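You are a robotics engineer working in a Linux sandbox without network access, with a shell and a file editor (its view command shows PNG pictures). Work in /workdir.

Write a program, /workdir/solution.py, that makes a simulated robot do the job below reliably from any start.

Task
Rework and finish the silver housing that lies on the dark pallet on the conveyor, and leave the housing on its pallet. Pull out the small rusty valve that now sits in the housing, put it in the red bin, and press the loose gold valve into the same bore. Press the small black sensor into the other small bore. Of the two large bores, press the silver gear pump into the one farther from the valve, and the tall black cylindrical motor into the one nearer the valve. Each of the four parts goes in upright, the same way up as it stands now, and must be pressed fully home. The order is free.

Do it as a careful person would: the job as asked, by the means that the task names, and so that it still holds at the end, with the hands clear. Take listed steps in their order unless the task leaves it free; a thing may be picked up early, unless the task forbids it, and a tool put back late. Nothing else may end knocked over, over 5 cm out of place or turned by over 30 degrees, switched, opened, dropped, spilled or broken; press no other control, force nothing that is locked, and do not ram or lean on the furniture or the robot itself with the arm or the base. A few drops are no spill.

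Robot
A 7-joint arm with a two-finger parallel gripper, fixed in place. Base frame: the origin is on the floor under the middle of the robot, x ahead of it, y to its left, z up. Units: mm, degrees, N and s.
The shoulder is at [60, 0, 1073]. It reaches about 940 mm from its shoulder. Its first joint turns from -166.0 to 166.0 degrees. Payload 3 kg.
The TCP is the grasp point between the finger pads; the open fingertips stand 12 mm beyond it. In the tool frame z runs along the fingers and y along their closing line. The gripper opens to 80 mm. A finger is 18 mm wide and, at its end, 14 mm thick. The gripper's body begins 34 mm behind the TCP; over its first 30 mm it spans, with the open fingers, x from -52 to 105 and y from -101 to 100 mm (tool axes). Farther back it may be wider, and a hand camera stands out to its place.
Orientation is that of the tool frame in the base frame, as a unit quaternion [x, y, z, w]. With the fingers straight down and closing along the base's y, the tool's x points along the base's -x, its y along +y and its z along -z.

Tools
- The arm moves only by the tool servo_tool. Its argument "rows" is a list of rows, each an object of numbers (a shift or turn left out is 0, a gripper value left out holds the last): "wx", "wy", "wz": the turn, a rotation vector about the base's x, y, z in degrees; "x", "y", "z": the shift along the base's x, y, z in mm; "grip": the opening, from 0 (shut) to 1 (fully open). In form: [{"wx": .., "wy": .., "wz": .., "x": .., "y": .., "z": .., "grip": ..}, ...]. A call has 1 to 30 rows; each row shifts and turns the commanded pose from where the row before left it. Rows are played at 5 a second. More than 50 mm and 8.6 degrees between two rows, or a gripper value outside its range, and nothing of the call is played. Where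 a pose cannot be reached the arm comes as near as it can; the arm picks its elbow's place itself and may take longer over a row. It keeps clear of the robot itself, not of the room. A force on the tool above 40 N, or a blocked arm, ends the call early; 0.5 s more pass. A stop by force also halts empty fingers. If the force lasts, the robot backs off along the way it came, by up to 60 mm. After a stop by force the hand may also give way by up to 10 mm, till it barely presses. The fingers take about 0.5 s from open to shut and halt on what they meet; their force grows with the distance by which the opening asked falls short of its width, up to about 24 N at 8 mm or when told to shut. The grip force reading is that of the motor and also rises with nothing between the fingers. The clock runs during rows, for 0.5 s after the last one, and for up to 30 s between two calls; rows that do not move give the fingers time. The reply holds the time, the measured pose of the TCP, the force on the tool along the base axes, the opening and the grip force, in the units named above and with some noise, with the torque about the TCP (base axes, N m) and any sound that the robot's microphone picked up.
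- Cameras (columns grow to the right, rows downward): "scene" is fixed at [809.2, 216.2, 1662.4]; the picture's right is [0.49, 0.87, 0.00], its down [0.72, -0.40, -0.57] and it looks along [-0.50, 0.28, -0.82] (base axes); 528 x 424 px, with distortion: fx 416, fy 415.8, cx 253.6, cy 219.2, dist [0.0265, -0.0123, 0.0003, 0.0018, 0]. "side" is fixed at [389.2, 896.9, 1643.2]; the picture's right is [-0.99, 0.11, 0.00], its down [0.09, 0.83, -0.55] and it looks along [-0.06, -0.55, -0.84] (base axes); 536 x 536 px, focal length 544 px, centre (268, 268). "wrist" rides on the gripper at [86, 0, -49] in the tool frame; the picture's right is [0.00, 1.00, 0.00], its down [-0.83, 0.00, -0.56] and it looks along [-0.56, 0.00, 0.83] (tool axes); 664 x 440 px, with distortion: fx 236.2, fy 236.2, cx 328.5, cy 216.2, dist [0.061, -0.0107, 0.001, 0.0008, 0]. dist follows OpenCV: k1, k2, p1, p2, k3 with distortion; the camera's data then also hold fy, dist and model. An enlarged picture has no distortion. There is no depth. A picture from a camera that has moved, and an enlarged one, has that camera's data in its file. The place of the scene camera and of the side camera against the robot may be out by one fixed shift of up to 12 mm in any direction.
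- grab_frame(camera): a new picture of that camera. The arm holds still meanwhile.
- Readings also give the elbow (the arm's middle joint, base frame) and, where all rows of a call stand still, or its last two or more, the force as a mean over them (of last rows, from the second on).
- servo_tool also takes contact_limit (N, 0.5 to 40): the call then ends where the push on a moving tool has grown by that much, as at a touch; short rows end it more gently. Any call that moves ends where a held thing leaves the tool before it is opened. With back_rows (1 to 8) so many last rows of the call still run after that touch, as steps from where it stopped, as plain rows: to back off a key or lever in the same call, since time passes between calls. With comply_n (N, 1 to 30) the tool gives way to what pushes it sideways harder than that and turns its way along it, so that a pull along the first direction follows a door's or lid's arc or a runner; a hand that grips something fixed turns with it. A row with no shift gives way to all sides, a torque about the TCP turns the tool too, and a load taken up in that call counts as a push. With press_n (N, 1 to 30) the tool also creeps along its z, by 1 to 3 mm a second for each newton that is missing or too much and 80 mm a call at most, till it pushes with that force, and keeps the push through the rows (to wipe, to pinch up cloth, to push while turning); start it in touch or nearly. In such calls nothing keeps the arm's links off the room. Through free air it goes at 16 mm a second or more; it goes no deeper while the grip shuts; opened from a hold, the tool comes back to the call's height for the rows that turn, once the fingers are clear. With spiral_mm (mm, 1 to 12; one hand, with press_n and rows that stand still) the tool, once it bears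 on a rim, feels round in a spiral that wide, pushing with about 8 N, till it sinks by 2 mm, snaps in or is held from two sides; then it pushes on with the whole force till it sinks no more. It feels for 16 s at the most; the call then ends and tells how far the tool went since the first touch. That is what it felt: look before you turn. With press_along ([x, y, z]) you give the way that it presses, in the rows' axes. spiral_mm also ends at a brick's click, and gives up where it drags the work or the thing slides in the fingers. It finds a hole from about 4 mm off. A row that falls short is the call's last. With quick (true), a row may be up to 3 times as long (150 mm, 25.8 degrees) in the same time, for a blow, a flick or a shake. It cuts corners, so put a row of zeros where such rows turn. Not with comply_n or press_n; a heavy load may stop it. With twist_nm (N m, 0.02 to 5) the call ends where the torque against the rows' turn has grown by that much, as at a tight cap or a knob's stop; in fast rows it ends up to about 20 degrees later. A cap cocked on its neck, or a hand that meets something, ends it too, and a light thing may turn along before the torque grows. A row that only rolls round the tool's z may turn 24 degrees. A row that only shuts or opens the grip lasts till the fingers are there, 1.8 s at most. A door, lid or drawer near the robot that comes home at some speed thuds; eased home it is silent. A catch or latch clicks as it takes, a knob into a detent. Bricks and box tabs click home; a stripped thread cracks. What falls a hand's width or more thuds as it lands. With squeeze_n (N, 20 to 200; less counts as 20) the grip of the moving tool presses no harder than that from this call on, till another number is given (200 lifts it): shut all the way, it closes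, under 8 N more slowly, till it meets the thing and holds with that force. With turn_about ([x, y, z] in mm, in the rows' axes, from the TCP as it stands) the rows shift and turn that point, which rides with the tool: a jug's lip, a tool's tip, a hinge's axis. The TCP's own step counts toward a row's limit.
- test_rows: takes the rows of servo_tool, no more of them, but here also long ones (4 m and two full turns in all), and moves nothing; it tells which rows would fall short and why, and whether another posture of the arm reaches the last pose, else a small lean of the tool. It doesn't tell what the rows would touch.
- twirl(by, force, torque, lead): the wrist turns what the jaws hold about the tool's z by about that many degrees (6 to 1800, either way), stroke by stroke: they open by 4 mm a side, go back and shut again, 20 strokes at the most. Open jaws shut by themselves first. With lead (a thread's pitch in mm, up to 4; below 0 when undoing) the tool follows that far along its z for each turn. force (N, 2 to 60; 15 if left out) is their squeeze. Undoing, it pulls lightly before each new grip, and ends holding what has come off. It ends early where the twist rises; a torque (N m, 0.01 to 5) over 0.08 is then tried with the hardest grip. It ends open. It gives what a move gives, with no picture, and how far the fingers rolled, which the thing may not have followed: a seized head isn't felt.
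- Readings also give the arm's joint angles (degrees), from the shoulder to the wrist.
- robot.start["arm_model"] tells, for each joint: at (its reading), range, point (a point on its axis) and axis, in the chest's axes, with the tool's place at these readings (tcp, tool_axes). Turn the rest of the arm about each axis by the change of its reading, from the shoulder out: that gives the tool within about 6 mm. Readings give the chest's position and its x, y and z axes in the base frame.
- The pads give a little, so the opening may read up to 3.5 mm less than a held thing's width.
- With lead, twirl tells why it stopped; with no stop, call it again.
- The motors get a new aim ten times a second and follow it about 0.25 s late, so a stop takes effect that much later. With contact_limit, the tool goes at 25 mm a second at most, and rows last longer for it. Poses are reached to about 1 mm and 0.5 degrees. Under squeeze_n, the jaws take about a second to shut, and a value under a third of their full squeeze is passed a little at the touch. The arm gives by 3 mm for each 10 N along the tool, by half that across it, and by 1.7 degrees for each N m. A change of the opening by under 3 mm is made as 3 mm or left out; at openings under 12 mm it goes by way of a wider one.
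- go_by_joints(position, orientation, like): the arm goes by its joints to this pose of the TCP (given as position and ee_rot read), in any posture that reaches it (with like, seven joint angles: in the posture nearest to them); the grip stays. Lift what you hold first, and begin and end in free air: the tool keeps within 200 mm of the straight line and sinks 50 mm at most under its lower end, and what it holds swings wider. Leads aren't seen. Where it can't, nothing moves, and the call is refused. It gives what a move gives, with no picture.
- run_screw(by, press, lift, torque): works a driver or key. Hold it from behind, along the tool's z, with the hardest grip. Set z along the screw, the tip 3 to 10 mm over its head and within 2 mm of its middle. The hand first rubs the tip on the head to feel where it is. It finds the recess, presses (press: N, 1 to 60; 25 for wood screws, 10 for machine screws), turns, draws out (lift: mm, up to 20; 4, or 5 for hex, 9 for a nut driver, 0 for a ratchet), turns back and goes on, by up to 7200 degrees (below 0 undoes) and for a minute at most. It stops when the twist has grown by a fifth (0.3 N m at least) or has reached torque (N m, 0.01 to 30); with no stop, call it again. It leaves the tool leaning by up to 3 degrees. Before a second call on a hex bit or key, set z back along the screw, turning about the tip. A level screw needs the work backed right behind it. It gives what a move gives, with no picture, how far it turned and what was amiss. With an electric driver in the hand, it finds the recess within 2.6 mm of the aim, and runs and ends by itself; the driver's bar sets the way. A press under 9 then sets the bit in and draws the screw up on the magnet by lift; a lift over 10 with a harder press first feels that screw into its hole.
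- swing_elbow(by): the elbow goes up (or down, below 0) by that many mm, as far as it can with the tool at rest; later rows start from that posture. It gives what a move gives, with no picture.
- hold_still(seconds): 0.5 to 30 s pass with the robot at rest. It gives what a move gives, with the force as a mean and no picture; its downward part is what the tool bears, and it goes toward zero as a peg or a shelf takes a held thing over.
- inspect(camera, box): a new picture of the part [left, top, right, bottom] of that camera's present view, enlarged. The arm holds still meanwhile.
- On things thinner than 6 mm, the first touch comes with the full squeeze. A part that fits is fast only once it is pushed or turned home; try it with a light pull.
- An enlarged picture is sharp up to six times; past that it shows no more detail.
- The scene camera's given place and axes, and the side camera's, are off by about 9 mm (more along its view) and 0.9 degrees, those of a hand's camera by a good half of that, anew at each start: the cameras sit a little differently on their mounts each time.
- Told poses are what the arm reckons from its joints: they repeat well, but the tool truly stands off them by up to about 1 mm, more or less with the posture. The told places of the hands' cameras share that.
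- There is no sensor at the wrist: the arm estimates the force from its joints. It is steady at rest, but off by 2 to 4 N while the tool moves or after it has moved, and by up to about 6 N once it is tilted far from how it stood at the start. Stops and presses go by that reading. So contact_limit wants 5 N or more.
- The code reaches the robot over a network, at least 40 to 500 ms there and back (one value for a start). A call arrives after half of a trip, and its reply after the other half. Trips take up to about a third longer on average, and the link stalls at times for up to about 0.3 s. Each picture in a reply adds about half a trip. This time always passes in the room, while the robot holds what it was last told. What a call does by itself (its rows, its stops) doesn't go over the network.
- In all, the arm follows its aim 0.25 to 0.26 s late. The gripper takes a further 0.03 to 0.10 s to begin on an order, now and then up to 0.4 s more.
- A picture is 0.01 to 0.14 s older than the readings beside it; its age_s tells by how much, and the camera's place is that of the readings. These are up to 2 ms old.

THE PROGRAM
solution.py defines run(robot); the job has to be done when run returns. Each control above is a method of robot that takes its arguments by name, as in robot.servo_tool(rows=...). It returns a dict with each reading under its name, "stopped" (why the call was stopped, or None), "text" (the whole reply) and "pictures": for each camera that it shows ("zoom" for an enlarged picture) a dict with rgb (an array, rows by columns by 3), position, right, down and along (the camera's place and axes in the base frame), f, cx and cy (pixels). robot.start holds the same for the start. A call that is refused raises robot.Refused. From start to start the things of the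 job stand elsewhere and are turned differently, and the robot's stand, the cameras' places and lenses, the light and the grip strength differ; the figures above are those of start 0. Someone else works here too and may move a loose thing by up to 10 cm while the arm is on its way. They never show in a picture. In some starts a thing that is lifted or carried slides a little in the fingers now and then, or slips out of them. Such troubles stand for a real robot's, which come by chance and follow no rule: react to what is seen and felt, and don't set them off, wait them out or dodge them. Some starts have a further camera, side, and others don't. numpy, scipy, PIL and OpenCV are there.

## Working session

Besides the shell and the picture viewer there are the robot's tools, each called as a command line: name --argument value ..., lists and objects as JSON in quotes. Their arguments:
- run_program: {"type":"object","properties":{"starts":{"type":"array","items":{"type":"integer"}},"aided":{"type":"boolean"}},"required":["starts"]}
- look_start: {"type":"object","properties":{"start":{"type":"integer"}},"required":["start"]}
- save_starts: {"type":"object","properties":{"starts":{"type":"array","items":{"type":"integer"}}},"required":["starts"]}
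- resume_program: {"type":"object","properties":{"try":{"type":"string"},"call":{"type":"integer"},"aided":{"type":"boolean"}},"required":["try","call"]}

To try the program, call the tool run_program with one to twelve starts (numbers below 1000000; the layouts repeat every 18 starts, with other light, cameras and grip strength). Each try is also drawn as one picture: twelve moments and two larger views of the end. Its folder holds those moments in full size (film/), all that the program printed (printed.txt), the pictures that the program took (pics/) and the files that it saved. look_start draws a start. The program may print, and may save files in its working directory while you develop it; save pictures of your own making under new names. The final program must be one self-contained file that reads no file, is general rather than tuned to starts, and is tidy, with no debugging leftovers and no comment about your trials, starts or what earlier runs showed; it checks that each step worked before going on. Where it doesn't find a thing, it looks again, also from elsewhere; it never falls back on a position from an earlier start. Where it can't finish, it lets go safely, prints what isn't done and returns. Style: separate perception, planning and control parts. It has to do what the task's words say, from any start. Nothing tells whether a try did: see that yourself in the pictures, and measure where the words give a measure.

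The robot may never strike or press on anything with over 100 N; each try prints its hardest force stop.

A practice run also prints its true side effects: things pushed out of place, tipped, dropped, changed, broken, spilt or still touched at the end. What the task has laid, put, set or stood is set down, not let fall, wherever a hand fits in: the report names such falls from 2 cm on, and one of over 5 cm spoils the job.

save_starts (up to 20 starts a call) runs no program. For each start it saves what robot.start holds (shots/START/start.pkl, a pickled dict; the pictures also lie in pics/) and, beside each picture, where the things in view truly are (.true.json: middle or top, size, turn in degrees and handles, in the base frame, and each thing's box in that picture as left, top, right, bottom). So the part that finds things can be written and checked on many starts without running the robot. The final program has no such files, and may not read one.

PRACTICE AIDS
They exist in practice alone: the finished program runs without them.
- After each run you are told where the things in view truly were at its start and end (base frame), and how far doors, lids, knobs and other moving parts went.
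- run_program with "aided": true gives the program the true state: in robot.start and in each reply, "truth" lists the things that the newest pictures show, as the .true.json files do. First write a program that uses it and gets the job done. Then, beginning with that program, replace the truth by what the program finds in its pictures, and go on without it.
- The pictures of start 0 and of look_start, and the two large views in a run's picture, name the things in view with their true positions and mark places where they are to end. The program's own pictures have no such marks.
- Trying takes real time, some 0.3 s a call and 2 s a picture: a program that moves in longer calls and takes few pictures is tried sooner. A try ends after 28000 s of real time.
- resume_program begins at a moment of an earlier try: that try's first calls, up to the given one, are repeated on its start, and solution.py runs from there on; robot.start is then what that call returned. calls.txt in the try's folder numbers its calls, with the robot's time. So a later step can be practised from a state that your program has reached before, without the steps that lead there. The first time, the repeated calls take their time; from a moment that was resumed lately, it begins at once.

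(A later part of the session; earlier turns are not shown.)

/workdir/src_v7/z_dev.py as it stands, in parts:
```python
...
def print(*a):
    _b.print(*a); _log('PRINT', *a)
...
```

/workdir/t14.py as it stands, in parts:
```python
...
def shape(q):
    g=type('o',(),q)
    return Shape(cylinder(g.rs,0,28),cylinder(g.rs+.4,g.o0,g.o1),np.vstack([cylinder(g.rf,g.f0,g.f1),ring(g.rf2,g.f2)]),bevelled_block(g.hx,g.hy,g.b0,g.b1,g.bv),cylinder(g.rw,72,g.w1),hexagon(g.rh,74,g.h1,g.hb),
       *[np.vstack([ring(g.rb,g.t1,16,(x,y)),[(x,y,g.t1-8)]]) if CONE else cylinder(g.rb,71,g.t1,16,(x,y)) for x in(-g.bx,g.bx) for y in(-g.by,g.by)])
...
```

run_program --starts '[300,301,302,303,304,305,306,307,308,309,310,311]' --aided false

```text
start 300: the program ran to its end; ended at 550 s after 309 calls; force stops 0; side effects: none; picture: runs/034_start300/film.png
truly, at the start (base frame, mm): rusty valve with a torn seal middle [378.0, 508.0, 919.0], turned -45.0 degrees; red reject bin middle [603.0, 322.0, 849.0], turned -37.0 degrees; non-return valve middle [484.0, 583.0, 897.0], turned -45.0 degrees; valve bore of housing four four one six top [378.0, 508.0, 898.0], turned -45.0 degrees; clutch sensor middle [431.0, 638.0, 902.0], turned 165.0 degrees; sensor bore of housing four four one six top [335.0, 547.0, 898.0], turned -45.0 degrees; gear pump middle [237.0, 562.0, 917.0], turned -45.0 degrees; pump bore of housing four four one six top [332.0, 608.0, 898.0], turned -45.0 degrees; pump motor middle [373.0, 698.0, 939.0], turned -45.0 degrees; motor bore of housing four four one six top [398.0, 561.0, 898.0], turned -45.0 degrees; hanging air screwdriver four middle [675.0, 443.0, 1352.0], slid to -0.0 (shut 0.0, open 200.0)
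truly, at the end (base frame, mm): rusty valve with a torn seal middle [570.0, 301.0, 835.0], turned -45.0 degrees; red reject bin middle [603.0, 322.0, 849.0], turned -37.0 degrees; non-return valve middle [378.0, 506.0, 919.0], turned -45.0 degrees; valve bore of housing four four one six top [378.0, 508.0, 898.0], turned -45.0 degrees; clutch sensor middle [336.0, 546.0, 924.0], turned 165.0 degrees; sensor bore of housing four four one six top [335.0, 547.0, 898.0], turned -45.0 degrees; gear pump middle [332.0, 608.0, 939.0], turned -30.0 degrees; pump bore of housing four four one six top [332.0, 608.0, 898.0], turned -45.0 degrees; pump motor middle [400.0, 562.0, 961.0], turned -45.0 degrees; motor bore of housing four four one six top [398.0, 561.0, 898.0], turned -45.0 degrees; hanging air screwdriver four middle [675.0, 443.0, 1352.0], slid to -0.0 (shut 0.0, open 200.0); raw casting middle [879.0, 455.0, 1018.0], turned -45.0 degrees; parts crate middle [921.0, 497.0, 1127.0], turned -45.0 degrees; valve-fitted housing middle [361.0, 573.0, 901.0], turned -45.0 degrees; workpiece pallet middle [361.0, 573.0, 874.0], turned -45.0 degrees; raw casting middle [948.0, 524.0, 1070.0], turned -45.0 degrees
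truly, parts that move: hanging air screwdriver four slides from 0 (shut) to 200 (open) mm: -0 at the start, -0 to -0 on the way, -0 at the end
The housing is finished.

start 301: the program ran to its end; ended at 480 s after 307 calls; force stops 0; side effects: none; picture: runs/034_start301/film.png
truly, at the start (base frame, mm): rusty valve with a torn seal middle [378.0, 578.0, 919.0], turned -45.0 degrees; red reject bin middle [590.0, 413.0, 849.0], turned 16.0 degrees; non-return valve middle [484.0, 654.0, 897.0], turned -45.0 degrees; valve bore of housing four four one six top [378.0, 578.0, 898.0], turned -45.0 degrees; clutch sensor middle [438.0, 723.0, 902.0], turned -47.0 degrees; sensor bore of housing four four one six top [335.0, 618.0, 898.0], turned -45.0 degrees; gear pump middle [237.0, 633.0, 917.0], turned -45.0 degrees; pump bore of housing four four one six top [332.0, 679.0, 898.0], turned -45.0 degrees; pump motor middle [373.0, 769.0, 939.0], turned -45.0 degrees; motor bore of housing four four one six top [398.0, 631.0, 898.0], turned -45.0 degrees
truly, at the end (base frame, mm): rusty valve with a torn seal middle [601.0, 380.0, 835.0], turned -45.0 degrees; red reject bin middle [590.0, 413.0, 849.0], turned 16.0 degrees; non-return valve middle [378.0, 579.0, 919.0], turned -45.0 degrees; valve bore of housing four four one six top [378.0, 579.0, 898.0], turned -45.0 degrees; clutch sensor middle [336.0, 617.0, 924.0], turned -46.0 degrees; sensor bore of housing four four one six top [335.0, 618.0, 898.0], turned -45.0 degrees; gear pump middle [332.0, 679.0, 939.0], turned -30.0 degrees; pump bore of housing four four one six top [332.0, 679.0, 898.0], turned -45.0 degrees; pump motor middle [399.0, 633.0, 961.0], turned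 -45.0 degrees; motor bore of housing four four one six top [398.0, 632.0, 898.0], turned -45.0 degrees; hanging air screwdriver four middle [675.0, 513.0, 1352.0], slid to -0.0 (shut 0.0, open 200.0); raw casting middle [879.0, 526.0, 1018.0], turned -45.0 degrees; valve-fitted housing middle [361.0, 644.0, 901.0], turned -45.0 degrees; workpiece pallet middle [361.0, 643.0, 874.0], turned -45.0 degrees; parts crate middle [921.0, 567.0, 1127.0], turned -45.0 degrees; raw casting middle [948.0, 595.0, 1070.0], turned -45.0 degrees
truly, parts that move: hanging air screwdriver four slides from 0 (shut) to 200 (open) mm: -0 at the start, -0 to -0 on the way, -0 at the end
The housing is finished.

start 302: the program ran to its end; ended at 583 s after 311 calls; force stops 0; side effects: none; picture: runs/034_start302/film.png
truly, at the start (base frame, mm): rusty valve with a torn seal middle [342.0, 543.0, 919.0], turned -45.0 degrees; red reject bin middle [585.0, 314.0, 849.0], turned -129.0 degrees; non-return valve middle [449.0, 619.0, 897.0], turned -45.0 degrees; valve bore of housing four four one six top [342.0, 543.0, 898.0], turned -45.0 degrees; clutch sensor middle [418.0, 647.0, 902.0], turned -31.0 degrees; sensor bore of housing four four one six top [300.0, 583.0, 898.0], turned -45.0 degrees; gear pump middle [201.0, 598.0, 917.0], turned -45.0 degrees; pump bore of housing four four one six top [297.0, 644.0, 898.0], turned -45.0 degrees; pump motor middle [337.0, 733.0, 939.0], turned -45.0 degrees; motor bore of housing four four one six top [363.0, 596.0, 898.0], turned -45.0 degrees; valve-fitted housing middle [325.0, 608.0, 901.0], turned -45.0 degrees; workpiece pallet middle [325.0, 608.0, 874.0], turned -45.0 degrees
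truly, at the end (base frame, mm): rusty valve with a torn seal middle [558.0, 336.0, 835.0], turned -15.0 degrees; red reject bin middle [585.0, 314.0, 849.0], turned -129.0 degrees; non-return valve middle [342.0, 544.0, 919.0], turned -45.0 degrees; valve bore of housing four four one six top [342.0, 543.0, 898.0], turned -45.0 degrees; clutch sensor middle [300.0, 583.0, 924.0], turned -31.0 degrees; sensor bore of housing four four one six top [300.0, 583.0, 898.0], turned -45.0 degrees; gear pump middle [297.0, 643.0, 939.0], turned -30.0 degrees; pump bore of housing four four one six top [297.0, 644.0, 898.0], turned -45.0 degrees; pump motor middle [364.0, 598.0, 961.0], turned -45.0 degrees; motor bore of housing four four one six top [363.0, 596.0, 898.0], turned -45.0 degrees; hanging air screwdriver four middle [639.0, 478.0, 1352.0], slid to -0.0 (shut 0.0, open 200.0); parts crate middle [885.0, 532.0, 1127.0], turned -45.0 degrees; valve-fitted housing middle [325.0, 608.0, 901.0], turned -45.0 degrees
truly, parts that move: hanging air screwdriver four slides from 0 (shut) to 200 (open) mm: -0 at the start, -0 to -0 on the way, -0 at the end; grease nozzle slides from 0 (shut) to 160 (open) mm: -0 at the start, -0 to -0 on the way, -0 at the end
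The housing is finished.

start 303: the program ran to its end; ended at 537 s after 309 calls; force stops 0; side effects: none; picture: runs/034_start303/film.png
truly, at the start (base frame, mm): rusty valve with a torn seal middle [377.0, 579.0, 919.0], turned -45.0 degrees; red reject bin middle [524.0, 477.0, 849.0], turned -158.0 degrees; non-return valve middle [484.0, 654.0, 897.0], turned -45.0 degrees; valve bore of housing four four one six top [377.0, 579.0, 898.0], turned -45.0 degrees; clutch sensor middle [328.0, 511.0, 902.0], turned 128.0 degrees; sensor bore of housing four four one six top [335.0, 618.0, 898.0], turned -45.0 degrees; gear pump middle [237.0, 633.0, 917.0], turned -45.0 degrees; pump bore of housing four four one six top [332.0, 679.0, 898.0], turned -45.0 degrees; pump motor middle [372.0, 769.0, 939.0], turned -45.0 degrees; motor bore of housing four four one six top [398.0, 632.0, 898.0], turned -45.0 degrees
truly, at the end (base frame, mm): rusty valve with a torn seal middle [498.0, 504.0, 835.0], turned -45.0 degrees; red reject bin middle [524.0, 477.0, 849.0], turned -158.0 degrees; non-return valve middle [379.0, 579.0, 919.0], turned -45.0 degrees; valve bore of housing four four one six top [377.0, 579.0, 898.0], turned -45.0 degrees; clutch sensor middle [336.0, 617.0, 924.0], turned 128.0 degrees; sensor bore of housing four four one six top [335.0, 618.0, 898.0], turned -45.0 degrees; gear pump middle [333.0, 679.0, 939.0], turned -30.0 degrees; pump bore of housing four four one six top [332.0, 679.0, 898.0], turned -45.0 degrees; pump motor middle [400.0, 634.0, 961.0], turned -45.0 degrees; motor bore of housing four four one six top [398.0, 632.0, 898.0], turned -45.0 degrees; hanging air screwdriver four middle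 [674.0, 514.0, 1352.0], slid to -0.0 (shut 0.0, open 200.0); valve-fitted housing middle [360.0, 644.0, 901.0], turned -45.0 degrees; workpiece pallet middle [360.0, 644.0, 874.0], turned -45.0 degrees; parts crate middle [921.0, 568.0, 1127.0], turned -45.0 degrees
truly, parts that move: hanging air screwdriver four slides from 0 (shut) to 200 (open) mm: -0 at the start, -0 to -0 on the way, -0 at the end; grease nozzle slides from 0 (shut) to 160 (open) mm: -0 at the start, -0 to -0 on the way, -0 at the end
The housing is finished.

start 304: the program ran to its end; ended at 535 s after 323 calls; force stops 0; side effects: none; picture: runs/034_start304/film.png
truly, at the start (base frame, mm): rusty valve with a torn seal middle [342.0, 402.0, 919.0], turned -45.0 degrees; red reject bin middle [650.0, 173.0, 849.0], turned -143.0 degrees; non-return valve middle [449.0, 477.0, 897.0], turned -45.0 degrees; valve bore of housing four four one six top [342.0, 402.0, 898.0], turned -45.0 degrees; clutch sensor middle [402.0, 541.0, 902.0], turned 165.0 degrees; sensor bore of housing four four one six top [300.0, 441.0, 898.0], turned -45.0 degrees; gear pump middle [202.0, 456.0, 917.0], turned -45.0 degrees; pump bore of housing four four one six top [297.0, 502.0, 898.0], turned -45.0 degrees; pump motor middle [337.0, 592.0, 939.0], turned -45.0 degrees; motor bore of housing four four one six top [363.0, 455.0, 898.0], turned -45.0 degrees; valve-fitted housing middle [325.0, 467.0, 901.0], turned -45.0 degrees; workpiece pallet middle [325.0, 467.0, 874.0], turned -45.0 degrees; hanging air screwdriver four middle [639.0, 337.0, 1352.0], slid to -0.0 (shut 0.0, open 200.0); grease cartridge middle [297.0, 863.0, 965.0], turned -45.0 degrees
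truly, at the end (base frame, mm): rusty valve with a torn seal middle [640.0, 209.0, 835.0], turned -30.0 degrees; red reject bin middle [650.0, 173.0, 849.0], turned -143.0 degrees; non-return valve middle [343.0, 401.0, 919.0], turned -45.0 degrees; valve bore of housing four four one six top [342.0, 402.0, 898.0], turned -45.0 degrees; clutch sensor middle [300.0, 442.0, 924.0], turned 164.0 degrees; sensor bore of housing four four one six top [300.0, 441.0, 898.0], turned -45.0 degrees; gear pump middle [298.0, 502.0, 939.0], turned -30.0 degrees; pump bore of housing four four one six top [297.0, 502.0, 898.0], turned -45.0 degrees; pump motor middle [364.0, 456.0, 961.0], turned -44.0 degrees; motor bore of housing four four one six top [363.0, 455.0, 898.0], turned -45.0 degrees; valve-fitted housing middle [325.0, 467.0, 901.0], turned -45.0 degrees; workpiece pallet middle [325.0, 467.0, 874.0], turned -45.0 degrees
truly, parts that move: hanging air screwdriver four slides from 0 (shut) to 200 (open) mm: -0 at the start, -0 to -0 on the way, -0 at the end
The housing is finished.

start 305: the program ran to its end; ended at 1002 s after 598 calls; force stops 0; side effects: none; picture: runs/034_start305/film.png
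truly, at the start (base frame, mm): rusty valve with a torn seal middle [448.0, 508.0, 919.0], turned -45.0 degrees; red reject bin middle [622.0, 398.0, 849.0], turned -119.0 degrees; non-return valve middle [555.0, 584.0, 897.0], turned -45.0 degrees; valve bore of housing four four one six top [448.0, 508.0, 898.0], turned -45.0 degrees; clutch sensor middle [488.0, 649.0, 902.0], turned -59.0 degrees; sensor bore of housing four four one six top [406.0, 547.0, 898.0], turned -45.0 degrees; gear pump middle [307.0, 562.0, 917.0], turned -45.0 degrees; pump bore of housing four four one six top [403.0, 608.0, 898.0], turned -45.0 degrees; pump motor middle [443.0, 698.0, 939.0], turned -45.0 degrees; motor bore of housing four four one six top [469.0, 561.0, 898.0], turned -45.0 degrees; valve-fitted housing middle [431.0, 573.0, 901.0], turned -45.0 degrees; workpiece pallet middle [431.0, 573.0, 874.0], turned -45.0 degrees
truly, at the end (base frame, mm): rusty valve with a torn seal middle [592.0, 415.0, 835.0], turned -60.0 degrees; red reject bin middle [622.0, 398.0, 849.0], turned -119.0 degrees; non-return valve middle [448.0, 509.0, 919.0], turned -45.0 degrees; valve bore of housing four four one six top [448.0, 508.0, 898.0], turned -45.0 degrees; clutch sensor middle [405.0, 549.0, 924.0], turned -59.0 degrees; sensor bore of housing four four one six top [406.0, 548.0, 898.0], turned -45.0 degrees; gear pump middle [404.0, 607.0, 939.0], turned -39.0 degrees; pump bore of housing four four one six top [403.0, 608.0, 898.0], turned -45.0 degrees; pump motor middle [470.0, 563.0, 961.0], turned -45.0 degrees; motor bore of housing four four one six top [469.0, 561.0, 898.0], turned -45.0 degrees; hanging air screwdriver four middle [745.0, 443.0, 1352.0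], slid to -0.0 (shut 0.0, open 200.0); valve-fitted housing middle [431.0, 573.0, 901.0], turned -45.0 degrees; workpiece pallet middle [431.0, 573.0, 874.0], turned -45.0 degrees; parts crate middle [991.0, 497.0, 1127.0], turned -45.0 degrees
truly, parts that move: hanging air screwdriver four slides from 0 (shut) to 200 (open) mm: -0 at the start, -0 to -0 on the way, -0 at the end
Setback: a move was stopped: stopped in row 3: the held thing left the tool; the commanded pose is now the measured one
Setback: a move was stopped: stopped in row 6: the held thing left the tool; the commanded pose is now the measured one
Setback: no grasp has room and is within reach
The housing is finished.

start 306: the program ran to its end; ended at 463 s after 303 calls; force stops 0; side effects: none; picture: runs/034_start306/film.png
truly, at the start (base frame, mm): rusty valve with a torn seal middle [378.0, 508.0, 919.0], turned -45.0 degrees; red reject bin middle [580.0, 379.0, 849.0], turned -148.0 degrees; non-return valve middle [484.0, 583.0, 897.0], turned -45.0 degrees; valve bore of housing four four one six top [378.0, 508.0, 898.0], turned -45.0 degrees; clutch sensor middle [418.0, 641.0, 902.0], turned 67.0 degrees; sensor bore of housing four four one six top [335.0, 547.0, 898.0], turned -45.0 degrees; gear pump middle [237.0, 562.0, 917.0], turned -45.0 degrees; pump bore of housing four four one six top [332.0, 608.0, 898.0], turned -45.0 degrees; pump motor middle [373.0, 698.0, 939.0], turned -45.0 degrees; motor bore of housing four four one six top [398.0, 561.0, 898.0], turned -45.0 degrees
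truly, at the end (base frame, mm): rusty valve with a torn seal middle [562.0, 409.0, 835.0], turned -30.0 degrees; red reject bin middle [580.0, 379.0, 849.0], turned -148.0 degrees; non-return valve middle [378.0, 509.0, 919.0], turned -45.0 degrees; valve bore of housing four four one six top [378.0, 508.0, 898.0], turned -45.0 degrees; clutch sensor middle [336.0, 548.0, 924.0], turned 67.0 degrees; sensor bore of housing four four one six top [335.0, 547.0, 898.0], turned -45.0 degrees; gear pump middle [333.0, 609.0, 939.0], turned -30.0 degrees; pump bore of housing four four one six top [332.0, 608.0, 898.0], turned -45.0 degrees; pump motor middle [400.0, 563.0, 961.0], turned -45.0 degrees; motor bore of housing four four one six top [398.0, 561.0, 898.0], turned -45.0 degrees; hanging air screwdriver four middle [675.0, 443.0, 1352.0], slid to -0.0 (shut 0.0, open 200.0); valve-fitted housing middle [361.0, 573.0, 901.0], turned -45.0 degrees; raw casting middle [879.0, 455.0, 1018.0], turned -45.0 degrees; workpiece pallet middle [361.0, 573.0, 874.0], turned -45.0 degrees; parts crate middle [921.0, 497.0, 1127.0], turned -45.0 degrees
truly, parts that move: hanging air screwdriver four slides from 0 (shut) to 200 (open) mm: -0 at the start, -0 to -0 on the way, -0 at the end
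The housing is finished.

start 307: the program ran to its end; ended at 526 s after 311 calls; force stops 0; side effects: none; picture: runs/034_start307/film.png
truly, at the start (base frame, mm): rusty valve with a torn seal middle [377.0, 579.0, 919.0], turned -45.0 degrees; red reject bin middle [615.0, 388.0, 849.0], turned -133.0 degrees; non-return valve middle [484.0, 654.0, 897.0], turned -45.0 degrees; valve bore of housing four four one six top [377.0, 579.0, 898.0], turned -45.0 degrees; clutch sensor middle [292.0, 551.0, 902.0], turned 119.0 degrees; sensor bore of housing four four one six top [335.0, 618.0, 898.0], turned -45.0 degrees; gear pump middle [237.0, 633.0, 917.0], turned -45.0 degrees; pump bore of housing four four one six top [332.0, 679.0, 898.0], turned -45.0 degrees; pump motor middle [372.0, 769.0, 939.0], turned -45.0 degrees; motor bore of housing four four one six top [398.0, 632.0, 898.0], turned -45.0 degrees
truly, at the end (base frame, mm): rusty valve with a torn seal middle [591.0, 411.0, 835.0], turned -75.0 degrees; red reject bin middle [615.0, 388.0, 849.0], turned -133.0 degrees; non-return valve middle [378.0, 579.0, 919.0], turned -45.0 degrees; valve bore of housing four four one six top [377.0, 579.0, 898.0], turned -45.0 degrees; clutch sensor middle [336.0, 619.0, 924.0], turned 119.0 degrees; sensor bore of housing four four one six top [335.0, 618.0, 898.0], turned -45.0 degrees; gear pump middle [333.0, 680.0, 939.0], turned -30.0 degrees; pump bore of housing four four one six top [332.0, 679.0, 898.0], turned -45.0 degrees; pump motor middle [399.0, 634.0, 961.0], turned -45.0 degrees; motor bore of housing four four one six top [398.0, 632.0, 898.0], turned -45.0 degrees; hanging air screwdriver four middle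 [674.0, 514.0, 1352.0], slid to -0.0 (shut 0.0, open 200.0); parts crate middle [921.0, 568.0, 1127.0], turned -45.0 degrees; valve-fitted housing middle [360.0, 644.0, 901.0], turned -45.0 degrees; workpiece pallet middle [360.0, 644.0, 874.0], turned -45.0 degrees
truly, parts that move: hanging air screwdriver four slides from 0 (shut) to 200 (open) mm: -0 at the start, -0 to -0 on the way, -0 at the end; grease nozzle slides from 0 (shut) to 160 (open) mm: -0 at the start, -0 to -0 on the way, -0 at the end
The housing is finished.

start 308: the program ran to its end; ended at 525 s after 320 calls; force stops 0; side effects: none; picture: runs/034_start308/film.png
truly, at the start (base frame, mm): rusty valve with a torn seal middle [413.0, 472.0, 919.0], turned -45.0 degrees; red reject bin middle [682.0, 251.0, 849.0], turned 61.0 degrees; non-return valve middle [520.0, 548.0, 897.0], turned -45.0 degrees; valve bore of housing four four one six top [413.0, 472.0, 898.0], turned -45.0 degrees; clutch sensor middle [484.0, 608.0, 902.0], turned 169.0 degrees; sensor bore of housing four four one six top [371.0, 512.0, 898.0], turned -45.0 degrees; gear pump middle [272.0, 527.0, 917.0], turned -45.0 degrees; pump bore of housing four four one six top [368.0, 573.0, 898.0], turned -45.0 degrees; pump motor middle [408.0, 663.0, 939.0], turned -45.0 degrees; motor bore of housing four four one six top [433.0, 525.0, 898.0], turned -45.0 degrees
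truly, at the end (base frame, mm): rusty valve with a torn seal middle [715.0, 234.0, 835.0], turned -60.0 degrees; red reject bin middle [682.0, 251.0, 849.0], turned 61.0 degrees; non-return valve middle [414.0, 472.0, 919.0], turned -45.0 degrees; valve bore of housing four four one six top [413.0, 472.0, 898.0], turned -45.0 degrees; clutch sensor middle [370.0, 511.0, 924.0], turned 169.0 degrees; sensor bore of housing four four one six top [371.0, 512.0, 898.0], turned -45.0 degrees; gear pump middle [368.0, 574.0, 939.0], turned -30.0 degrees; pump bore of housing four four one six top [368.0, 573.0, 898.0], turned -45.0 degrees; pump motor middle [436.0, 527.0, 961.0], turned -45.0 degrees; motor bore of housing four four one six top [434.0, 526.0, 898.0], turned -45.0 degrees; hanging air screwdriver four middle [710.0, 407.0, 1352.0], slid to -0.0 (shut 0.0, open 200.0); raw casting middle [915.0, 420.0, 1018.0], turned -45.0 degrees; parts crate middle [956.0, 461.0, 1127.0], turned -45.0 degrees; raw casting middle [984.0, 489.0, 1070.0], turned -45.0 degrees
truly, parts that move: hanging air screwdriver four slides from 0 (shut) to 200 (open) mm: -0 at the start, -0 to -0 on the way, -0 at the end
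The housing is finished.

start 309: the program ran to its end; ended at 453 s after 317 calls; force stops 0; side effects: none; picture: runs/034_start309/film.png
truly, at the start (base frame, mm): rusty valve with a torn seal middle [236.0, 508.0, 919.0], turned -45.0 degrees; red reject bin middle [459.0, 386.0, 849.0], turned 43.0 degrees; non-return valve middle [343.0, 583.0, 897.0], turned -45.0 degrees; valve bore of housing four four one six top [236.0, 508.0, 898.0], turned -45.0 degrees; clutch sensor middle [271.0, 656.0, 902.0], turned 125.0 degrees; sensor bore of housing four four one six top [194.0, 547.0, 898.0], turned -45.0 degrees; gear pump middle [95.0, 562.0, 917.0], turned -45.0 degrees; pump bore of housing four four one six top [191.0, 608.0, 898.0], turned -45.0 degrees; pump motor middle [231.0, 698.0, 939.0], turned -45.0 degrees; motor bore of housing four four one six top [256.0, 561.0, 898.0], turned -45.0 degrees; valve-fitted housing middle [219.0, 573.0, 901.0], turned -45.0 degrees; workpiece pallet middle [219.0, 573.0, 874.0], turned -45.0 degrees; hanging air screwdriver four middle [533.0, 443.0, 1352.0], slid to -0.0 (shut 0.0, open 200.0)
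truly, at the end (base frame, mm): rusty valve with a torn seal middle [483.0, 360.0, 835.0], turned -15.0 degrees; red reject bin middle [459.0, 386.0, 849.0], turned 43.0 degrees; non-return valve middle [237.0, 508.0, 919.0], turned -45.0 degrees; valve bore of housing four four one six top [236.0, 508.0, 898.0], turned -45.0 degrees; clutch sensor middle [194.0, 547.0, 924.0], turned 126.0 degrees; sensor bore of housing four four one six top [194.0, 548.0, 898.0], turned -45.0 degrees; gear pump middle [191.0, 609.0, 939.0], turned -29.0 degrees; pump bore of housing four four one six top [191.0, 608.0, 898.0], turned -45.0 degrees; pump motor middle [258.0, 563.0, 961.0], turned -45.0 degrees; motor bore of housing four four one six top [257.0, 561.0, 898.0], turned -45.0 degrees; hanging air screwdriver four middle [533.0, 443.0, 1352.0], slid to -0.0 (shut 0.0, open 200.0); valve-fitted housing middle [219.0, 573.0, 901.0], turned -45.0 degrees; workpiece pallet middle [219.0, 573.0, 874.0], turned -45.0 degrees; parts crate middle [779.0, 497.0, 1127.0], turned -45.0 degrees; raw casting middle [807.0, 524.0, 1070.0], turned -45.0 degrees
truly, parts that move: hanging air screwdriver four slides from 0 (shut) to 200 (open) mm: -0 at the start, -0 to -0 on the way, -0 at the end
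The housing is finished.

start 310: the program ran to its end; ended at 582 s after 325 calls; force stops 0; side effects: none; picture: runs/034_start310/film.png
truly, at the start (base frame, mm): rusty valve with a torn seal middle [307.0, 366.0, 919.0], turned -45.0 degrees; red reject bin middle [580.0, 149.0, 849.0], turned -139.0 degrees; non-return valve middle [413.0, 442.0, 897.0], turned -45.0 degrees; valve bore of housing four four one six top [307.0, 366.0, 898.0], turned -45.0 degrees; clutch sensor middle [357.0, 516.0, 902.0], turned 99.0 degrees; sensor bore of housing four four one six top [264.0, 406.0, 898.0], turned -45.0 degrees; gear pump middle [166.0, 421.0, 917.0], turned -45.0 degrees; pump bore of housing four four one six top [261.0, 467.0, 898.0], turned -45.0 degrees; pump motor middle [302.0, 557.0, 939.0], turned -45.0 degrees; motor bore of housing four four one six top [327.0, 419.0, 898.0], turned -45.0 degrees; valve-fitted housing middle [290.0, 431.0, 901.0], turned -45.0 degrees; workpiece pallet middle [290.0, 431.0, 874.0], turned -45.0 degrees; hanging air screwdriver three middle [31.0, 874.0, 1352.0], slid to -0.0 (shut 0.0, open 200.0)
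truly, at the end (base frame, mm): rusty valve with a torn seal middle [557.0, 176.0, 835.0], turned -74.0 degrees; red reject bin middle [580.0, 149.0, 849.0], turned -139.0 degrees; non-return valve middle [305.0, 366.0, 919.0], turned -44.0 degrees; valve bore of housing four four one six top [307.0, 367.0, 898.0], turned -45.0 degrees; clutch sensor middle [265.0, 406.0, 924.0], turned 100.0 degrees; sensor bore of housing four four one six top [264.0, 406.0, 898.0], turned -45.0 degrees; gear pump middle [261.0, 467.0, 939.0], turned -30.0 degrees; pump bore of housing four four one six top [261.0, 467.0, 898.0], turned -45.0 degrees; pump motor middle [328.0, 421.0, 961.0], turned -45.0 degrees; motor bore of housing four four one six top [327.0, 420.0, 898.0], turned -45.0 degrees; hanging air screwdriver four middle [604.0, 301.0, 1352.0], slid to -0.0 (shut 0.0, open 200.0); raw casting middle [809.0, 314.0, 1018.0], turned -45.0 degrees; parts crate middle [850.0, 356.0, 1127.0], turned -45.0 degrees; raw casting middle [877.0, 383.0, 1070.0], turned -45.0 degrees
truly, parts that move: hanging air screwdriver three slides from 0 (shut) to 200 (open) mm: -0 at the start, -0 to -0 on the way, -0 at the end; hanging air screwdriver four slides from 0 (shut) to 200 (open) mm: -0 at the start, -0 to -0 on the way, -0 at the end
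The housing is finished.

start 311: the program ran to its end; ended at 451 s after 319 calls; force stops 0; side effects: none; picture: runs/034_start311/film.png
truly, at the start (base frame, mm): rusty valve with a torn seal middle [342.0, 472.0, 919.0], turned -45.0 degrees; red reject bin middle [676.0, 192.0, 849.0], turned 46.0 degrees; non-return valve middle [449.0, 548.0, 897.0], turned -45.0 degrees; valve bore of housing four four one six top [342.0, 472.0, 898.0], turned -45.0 degrees; clutch sensor middle [400.0, 598.0, 902.0], turned -45.0 degrees; sensor bore of housing four four one six top [300.0, 512.0, 898.0], turned -45.0 degrees; gear pump middle [202.0, 527.0, 917.0], turned -45.0 degrees; pump bore of housing four four one six top [297.0, 573.0, 898.0], turned -45.0 degrees; pump motor middle [354.0, 653.0, 939.0], turned -130.0 degrees; motor bore of housing four four one six top [363.0, 525.0, 898.0], turned -45.0 degrees; valve-fitted housing middle [325.0, 537.0, 901.0], turned -45.0 degrees; workpiece pallet middle [325.0, 537.0, 874.0], turned -45.0 degrees; hanging air screwdriver four middle [639.0, 407.0, 1352.0], slid to -0.0 (shut 0.0, open 200.0)
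truly, at the end (base frame, mm): rusty valve with a torn seal middle [703.0, 168.0, 835.0], turned -75.0 degrees; red reject bin middle [676.0, 192.0, 849.0], turned 46.0 degrees; non-return valve middle [343.0, 472.0, 919.0], turned -45.0 degrees; valve bore of housing four four one six top [342.0, 472.0, 898.0], turned -45.0 degrees; clutch sensor middle [300.0, 513.0, 924.0], turned -45.0 degrees; sensor bore of housing four four one six top [300.0, 512.0, 898.0], turned -45.0 degrees; gear pump middle [297.0, 573.0, 939.0], turned -45.0 degrees; pump bore of housing four four one six top [297.0, 573.0, 898.0], turned -45.0 degrees; pump motor middle [365.0, 525.0, 961.0], turned -130.0 degrees; motor bore of housing four four one six top [363.0, 526.0, 898.0], turned -45.0 degrees; hanging air screwdriver four middle [639.0, 407.0, 1352.0], slid to -0.0 (shut 0.0, open 200.0); parts crate middle [886.0, 461.0, 1127.0], turned -45.0 degrees
truly, parts that move: hanging air screwdriver four slides from 0 (shut) to 200 (open) mm: -0 at the start, -0 to -0 on the way, -0 at the end
The housing is finished.
```

View /workdir/runs/034_start305/film.png

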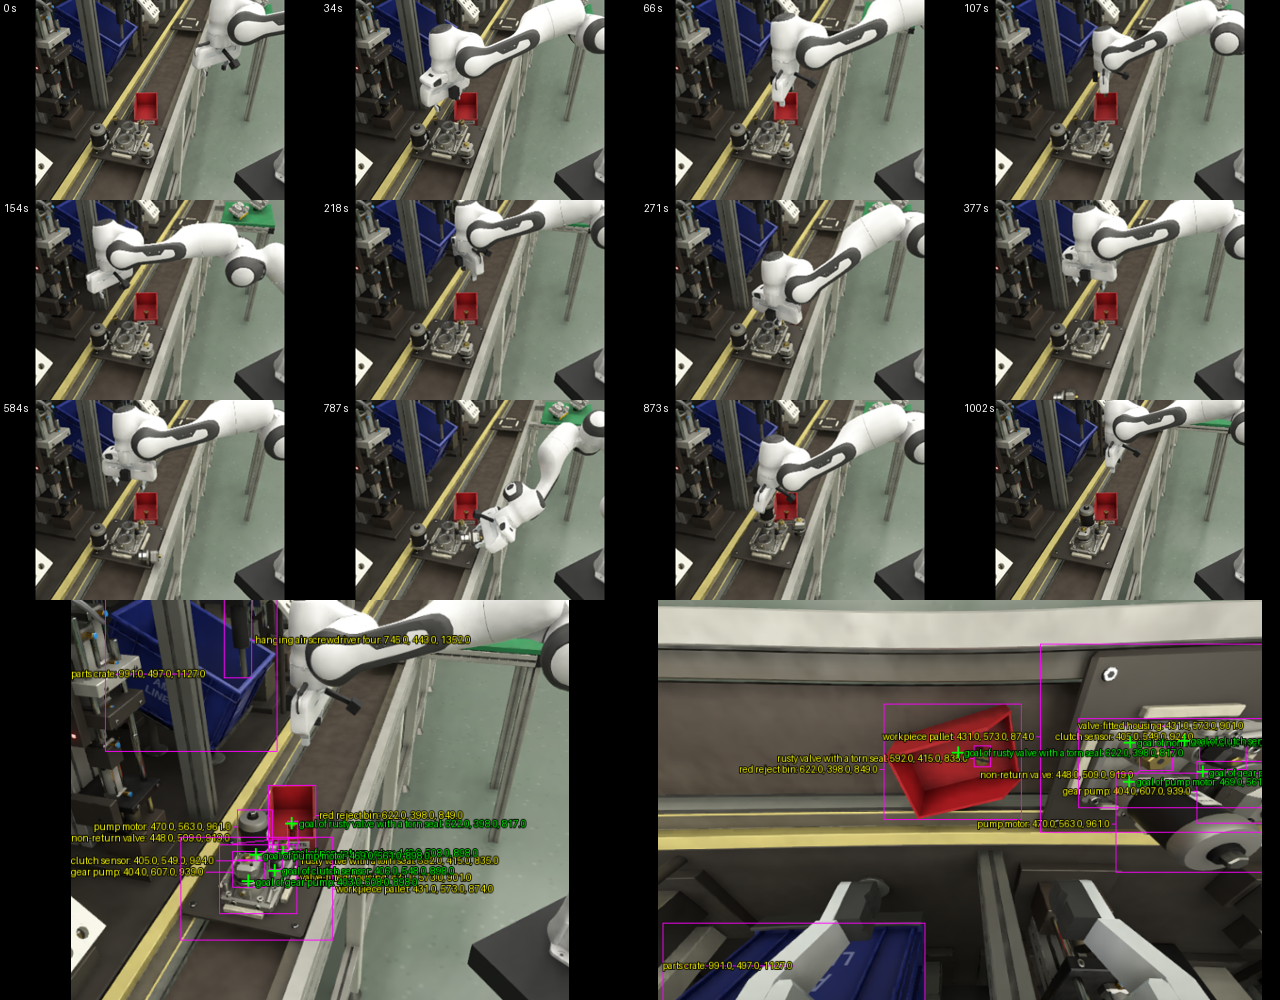

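```bash
cd /workdir && ls runs/034_start305 && cat runs/034_start305/printed.txt && grep -n -i "stopped\|thud\|heard\|left the" runs/034_start305/calls.txt | head -20; head -5 runs/034_start305/calls.txt | cut -c1-200; cmp solution.py final_v2.py && echo same
```

```text
calls.txt
film
film.png
pics
printed.txt
solution.py
Setback: a move was stopped: stopped in row 3: the held thing left the tool; the commanded pose is now the measured one
Setback: a move was stopped: stopped in row 6: the held thing left the tool; the commanded pose is now the measured one
Setback: no grasp has room and is within reach
The housing is finished.
1 0.8 s servo_tool
2 0.9 s grab_frame
3 1.2 s grab_frame
4 1.4 s grab_frame
5 2.5 s inspect
same
```

```bash
cd /workdir && ls runs/034_start305/film; python - <<'E'
import glob, cv2, numpy as np, os
tiles=[]
for s in range(300,312):
    fs=sorted(glob.glob(f'runs/034_start{s}/pics/*.png'))
    z=[f for f in fs if 'zoom' in f]
    print(s,len(fs),z[-6:] if s==305 else '')
    # the last close-up of the housing
    im=cv2.imread(z[-6]); 
    h,w=im.shape[:2]; k=min(400/w,300/h); im=cv2.resize(im,None,fx=k,fy=k,interpolation=cv2.INTER_AREA)
    t=np.zeros((300,400,3),np.uint8); t[:im.shape[0],:im.shape[1]]=im
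    cv2.putText(t,str(s),(5,20),0,0.7,(0,255,255),2); tiles.append(t)
cv2.imwrite('view/ends.png',np.vstack([np.hstack(tiles[i:i+4]) for i in (0,4,8)]))
E
```

```text
00_0s.png
01_34s.png
02_66s.png
03_107s.png
04_154s.png
05_218s.png
06_271s.png
07_377s.png
08_584s.png
09_787s.png
10_873s.png
11_1002s.png
300 119 
301 121 
302 119 
303 118 
304 119 
305 214 ['runs/034_start305/pics/619_zoom.png', 'runs/034_start305/pics/632_zoom.png', 'runs/034_start305/pics/633_zoom.png', 'runs/034_start305/pics/634_zoom.png', 'runs/034_start305/pics/635_zoom.png', 'runs/034_start305/pics/636_zoom.png']
306 119 
307 118 
308 119 
309 120 
310 121 
311 119 
```

View /workdir/view/ends.png

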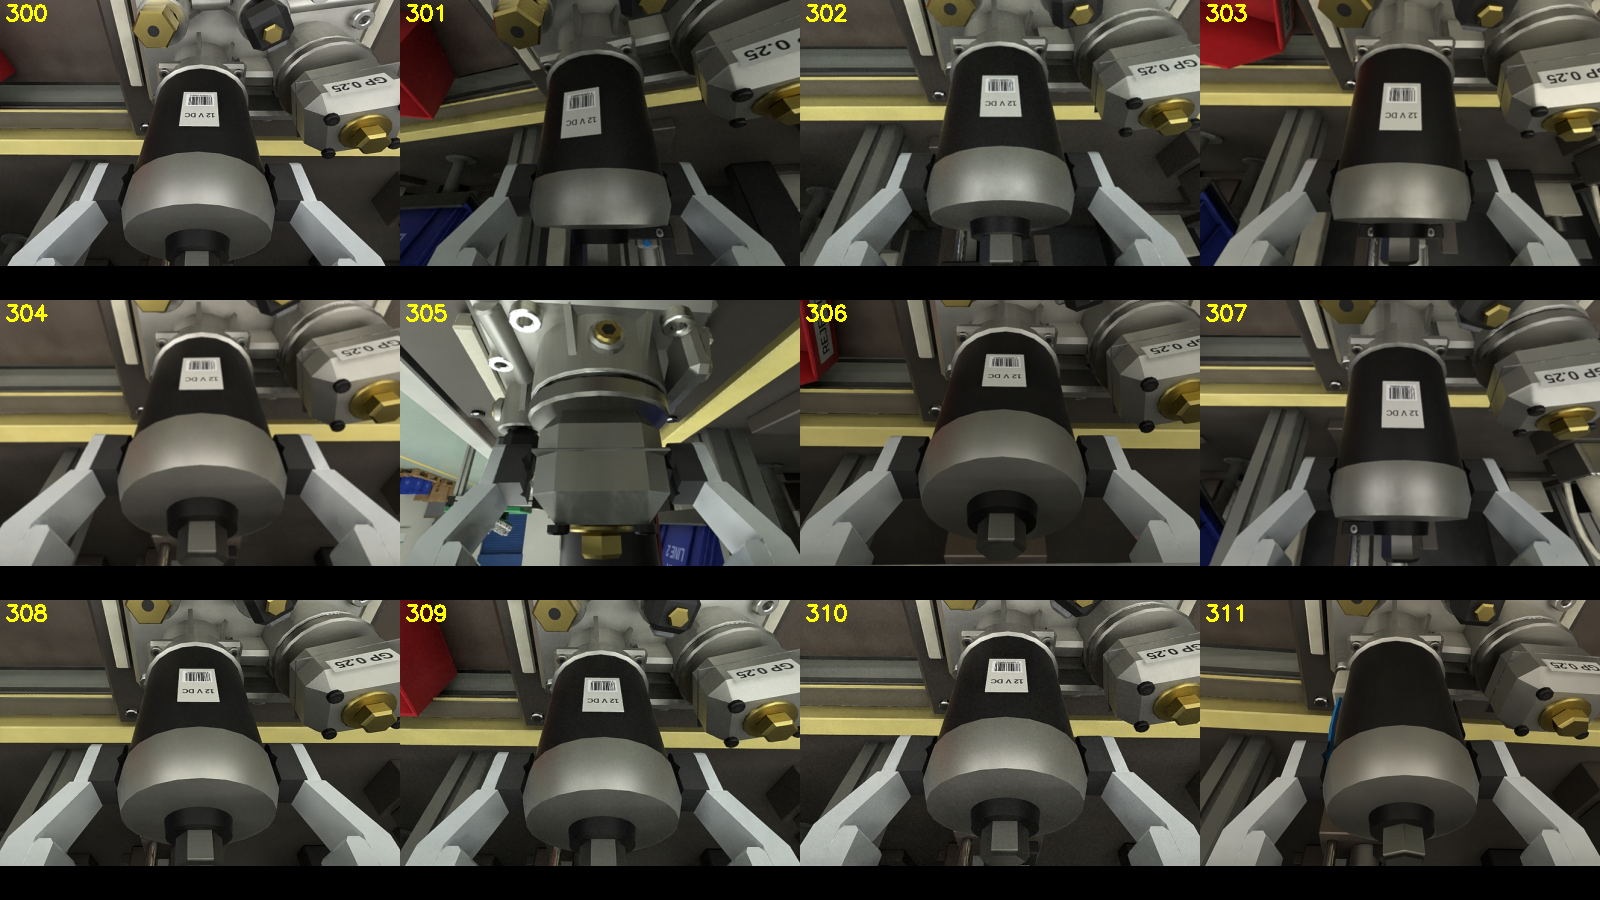

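```bash
cd /workdir && python - <<'E'
import glob, cv2, numpy as np, os
tiles=[]
for s in range(300,312):
    fs=sorted(glob.glob(f'runs/034_start{s}/pics/*.png'))
    z=[f for f in fs if 'zoom' in f]
    im=cv2.imread(z[-5])
    h,w=im.shape[:2]; k=min(400/w,330/h); im=cv2.resize(im,None,fx=k,fy=k,interpolation=cv2.INTER_AREA)
    t=np.zeros((330,400,3),np.uint8); t[:im.shape[0],:im.shape[1]]=im
    cv2.putText(t,str(s),(5,20),0,0.7,(0,255,255),2); tiles.append(t)
cv2.imwrite('view/ends.png',np.vstack([np.hstack(tiles[i:i+4]) for i in (0,4,8)]))
E
```

```text
(no output)
```

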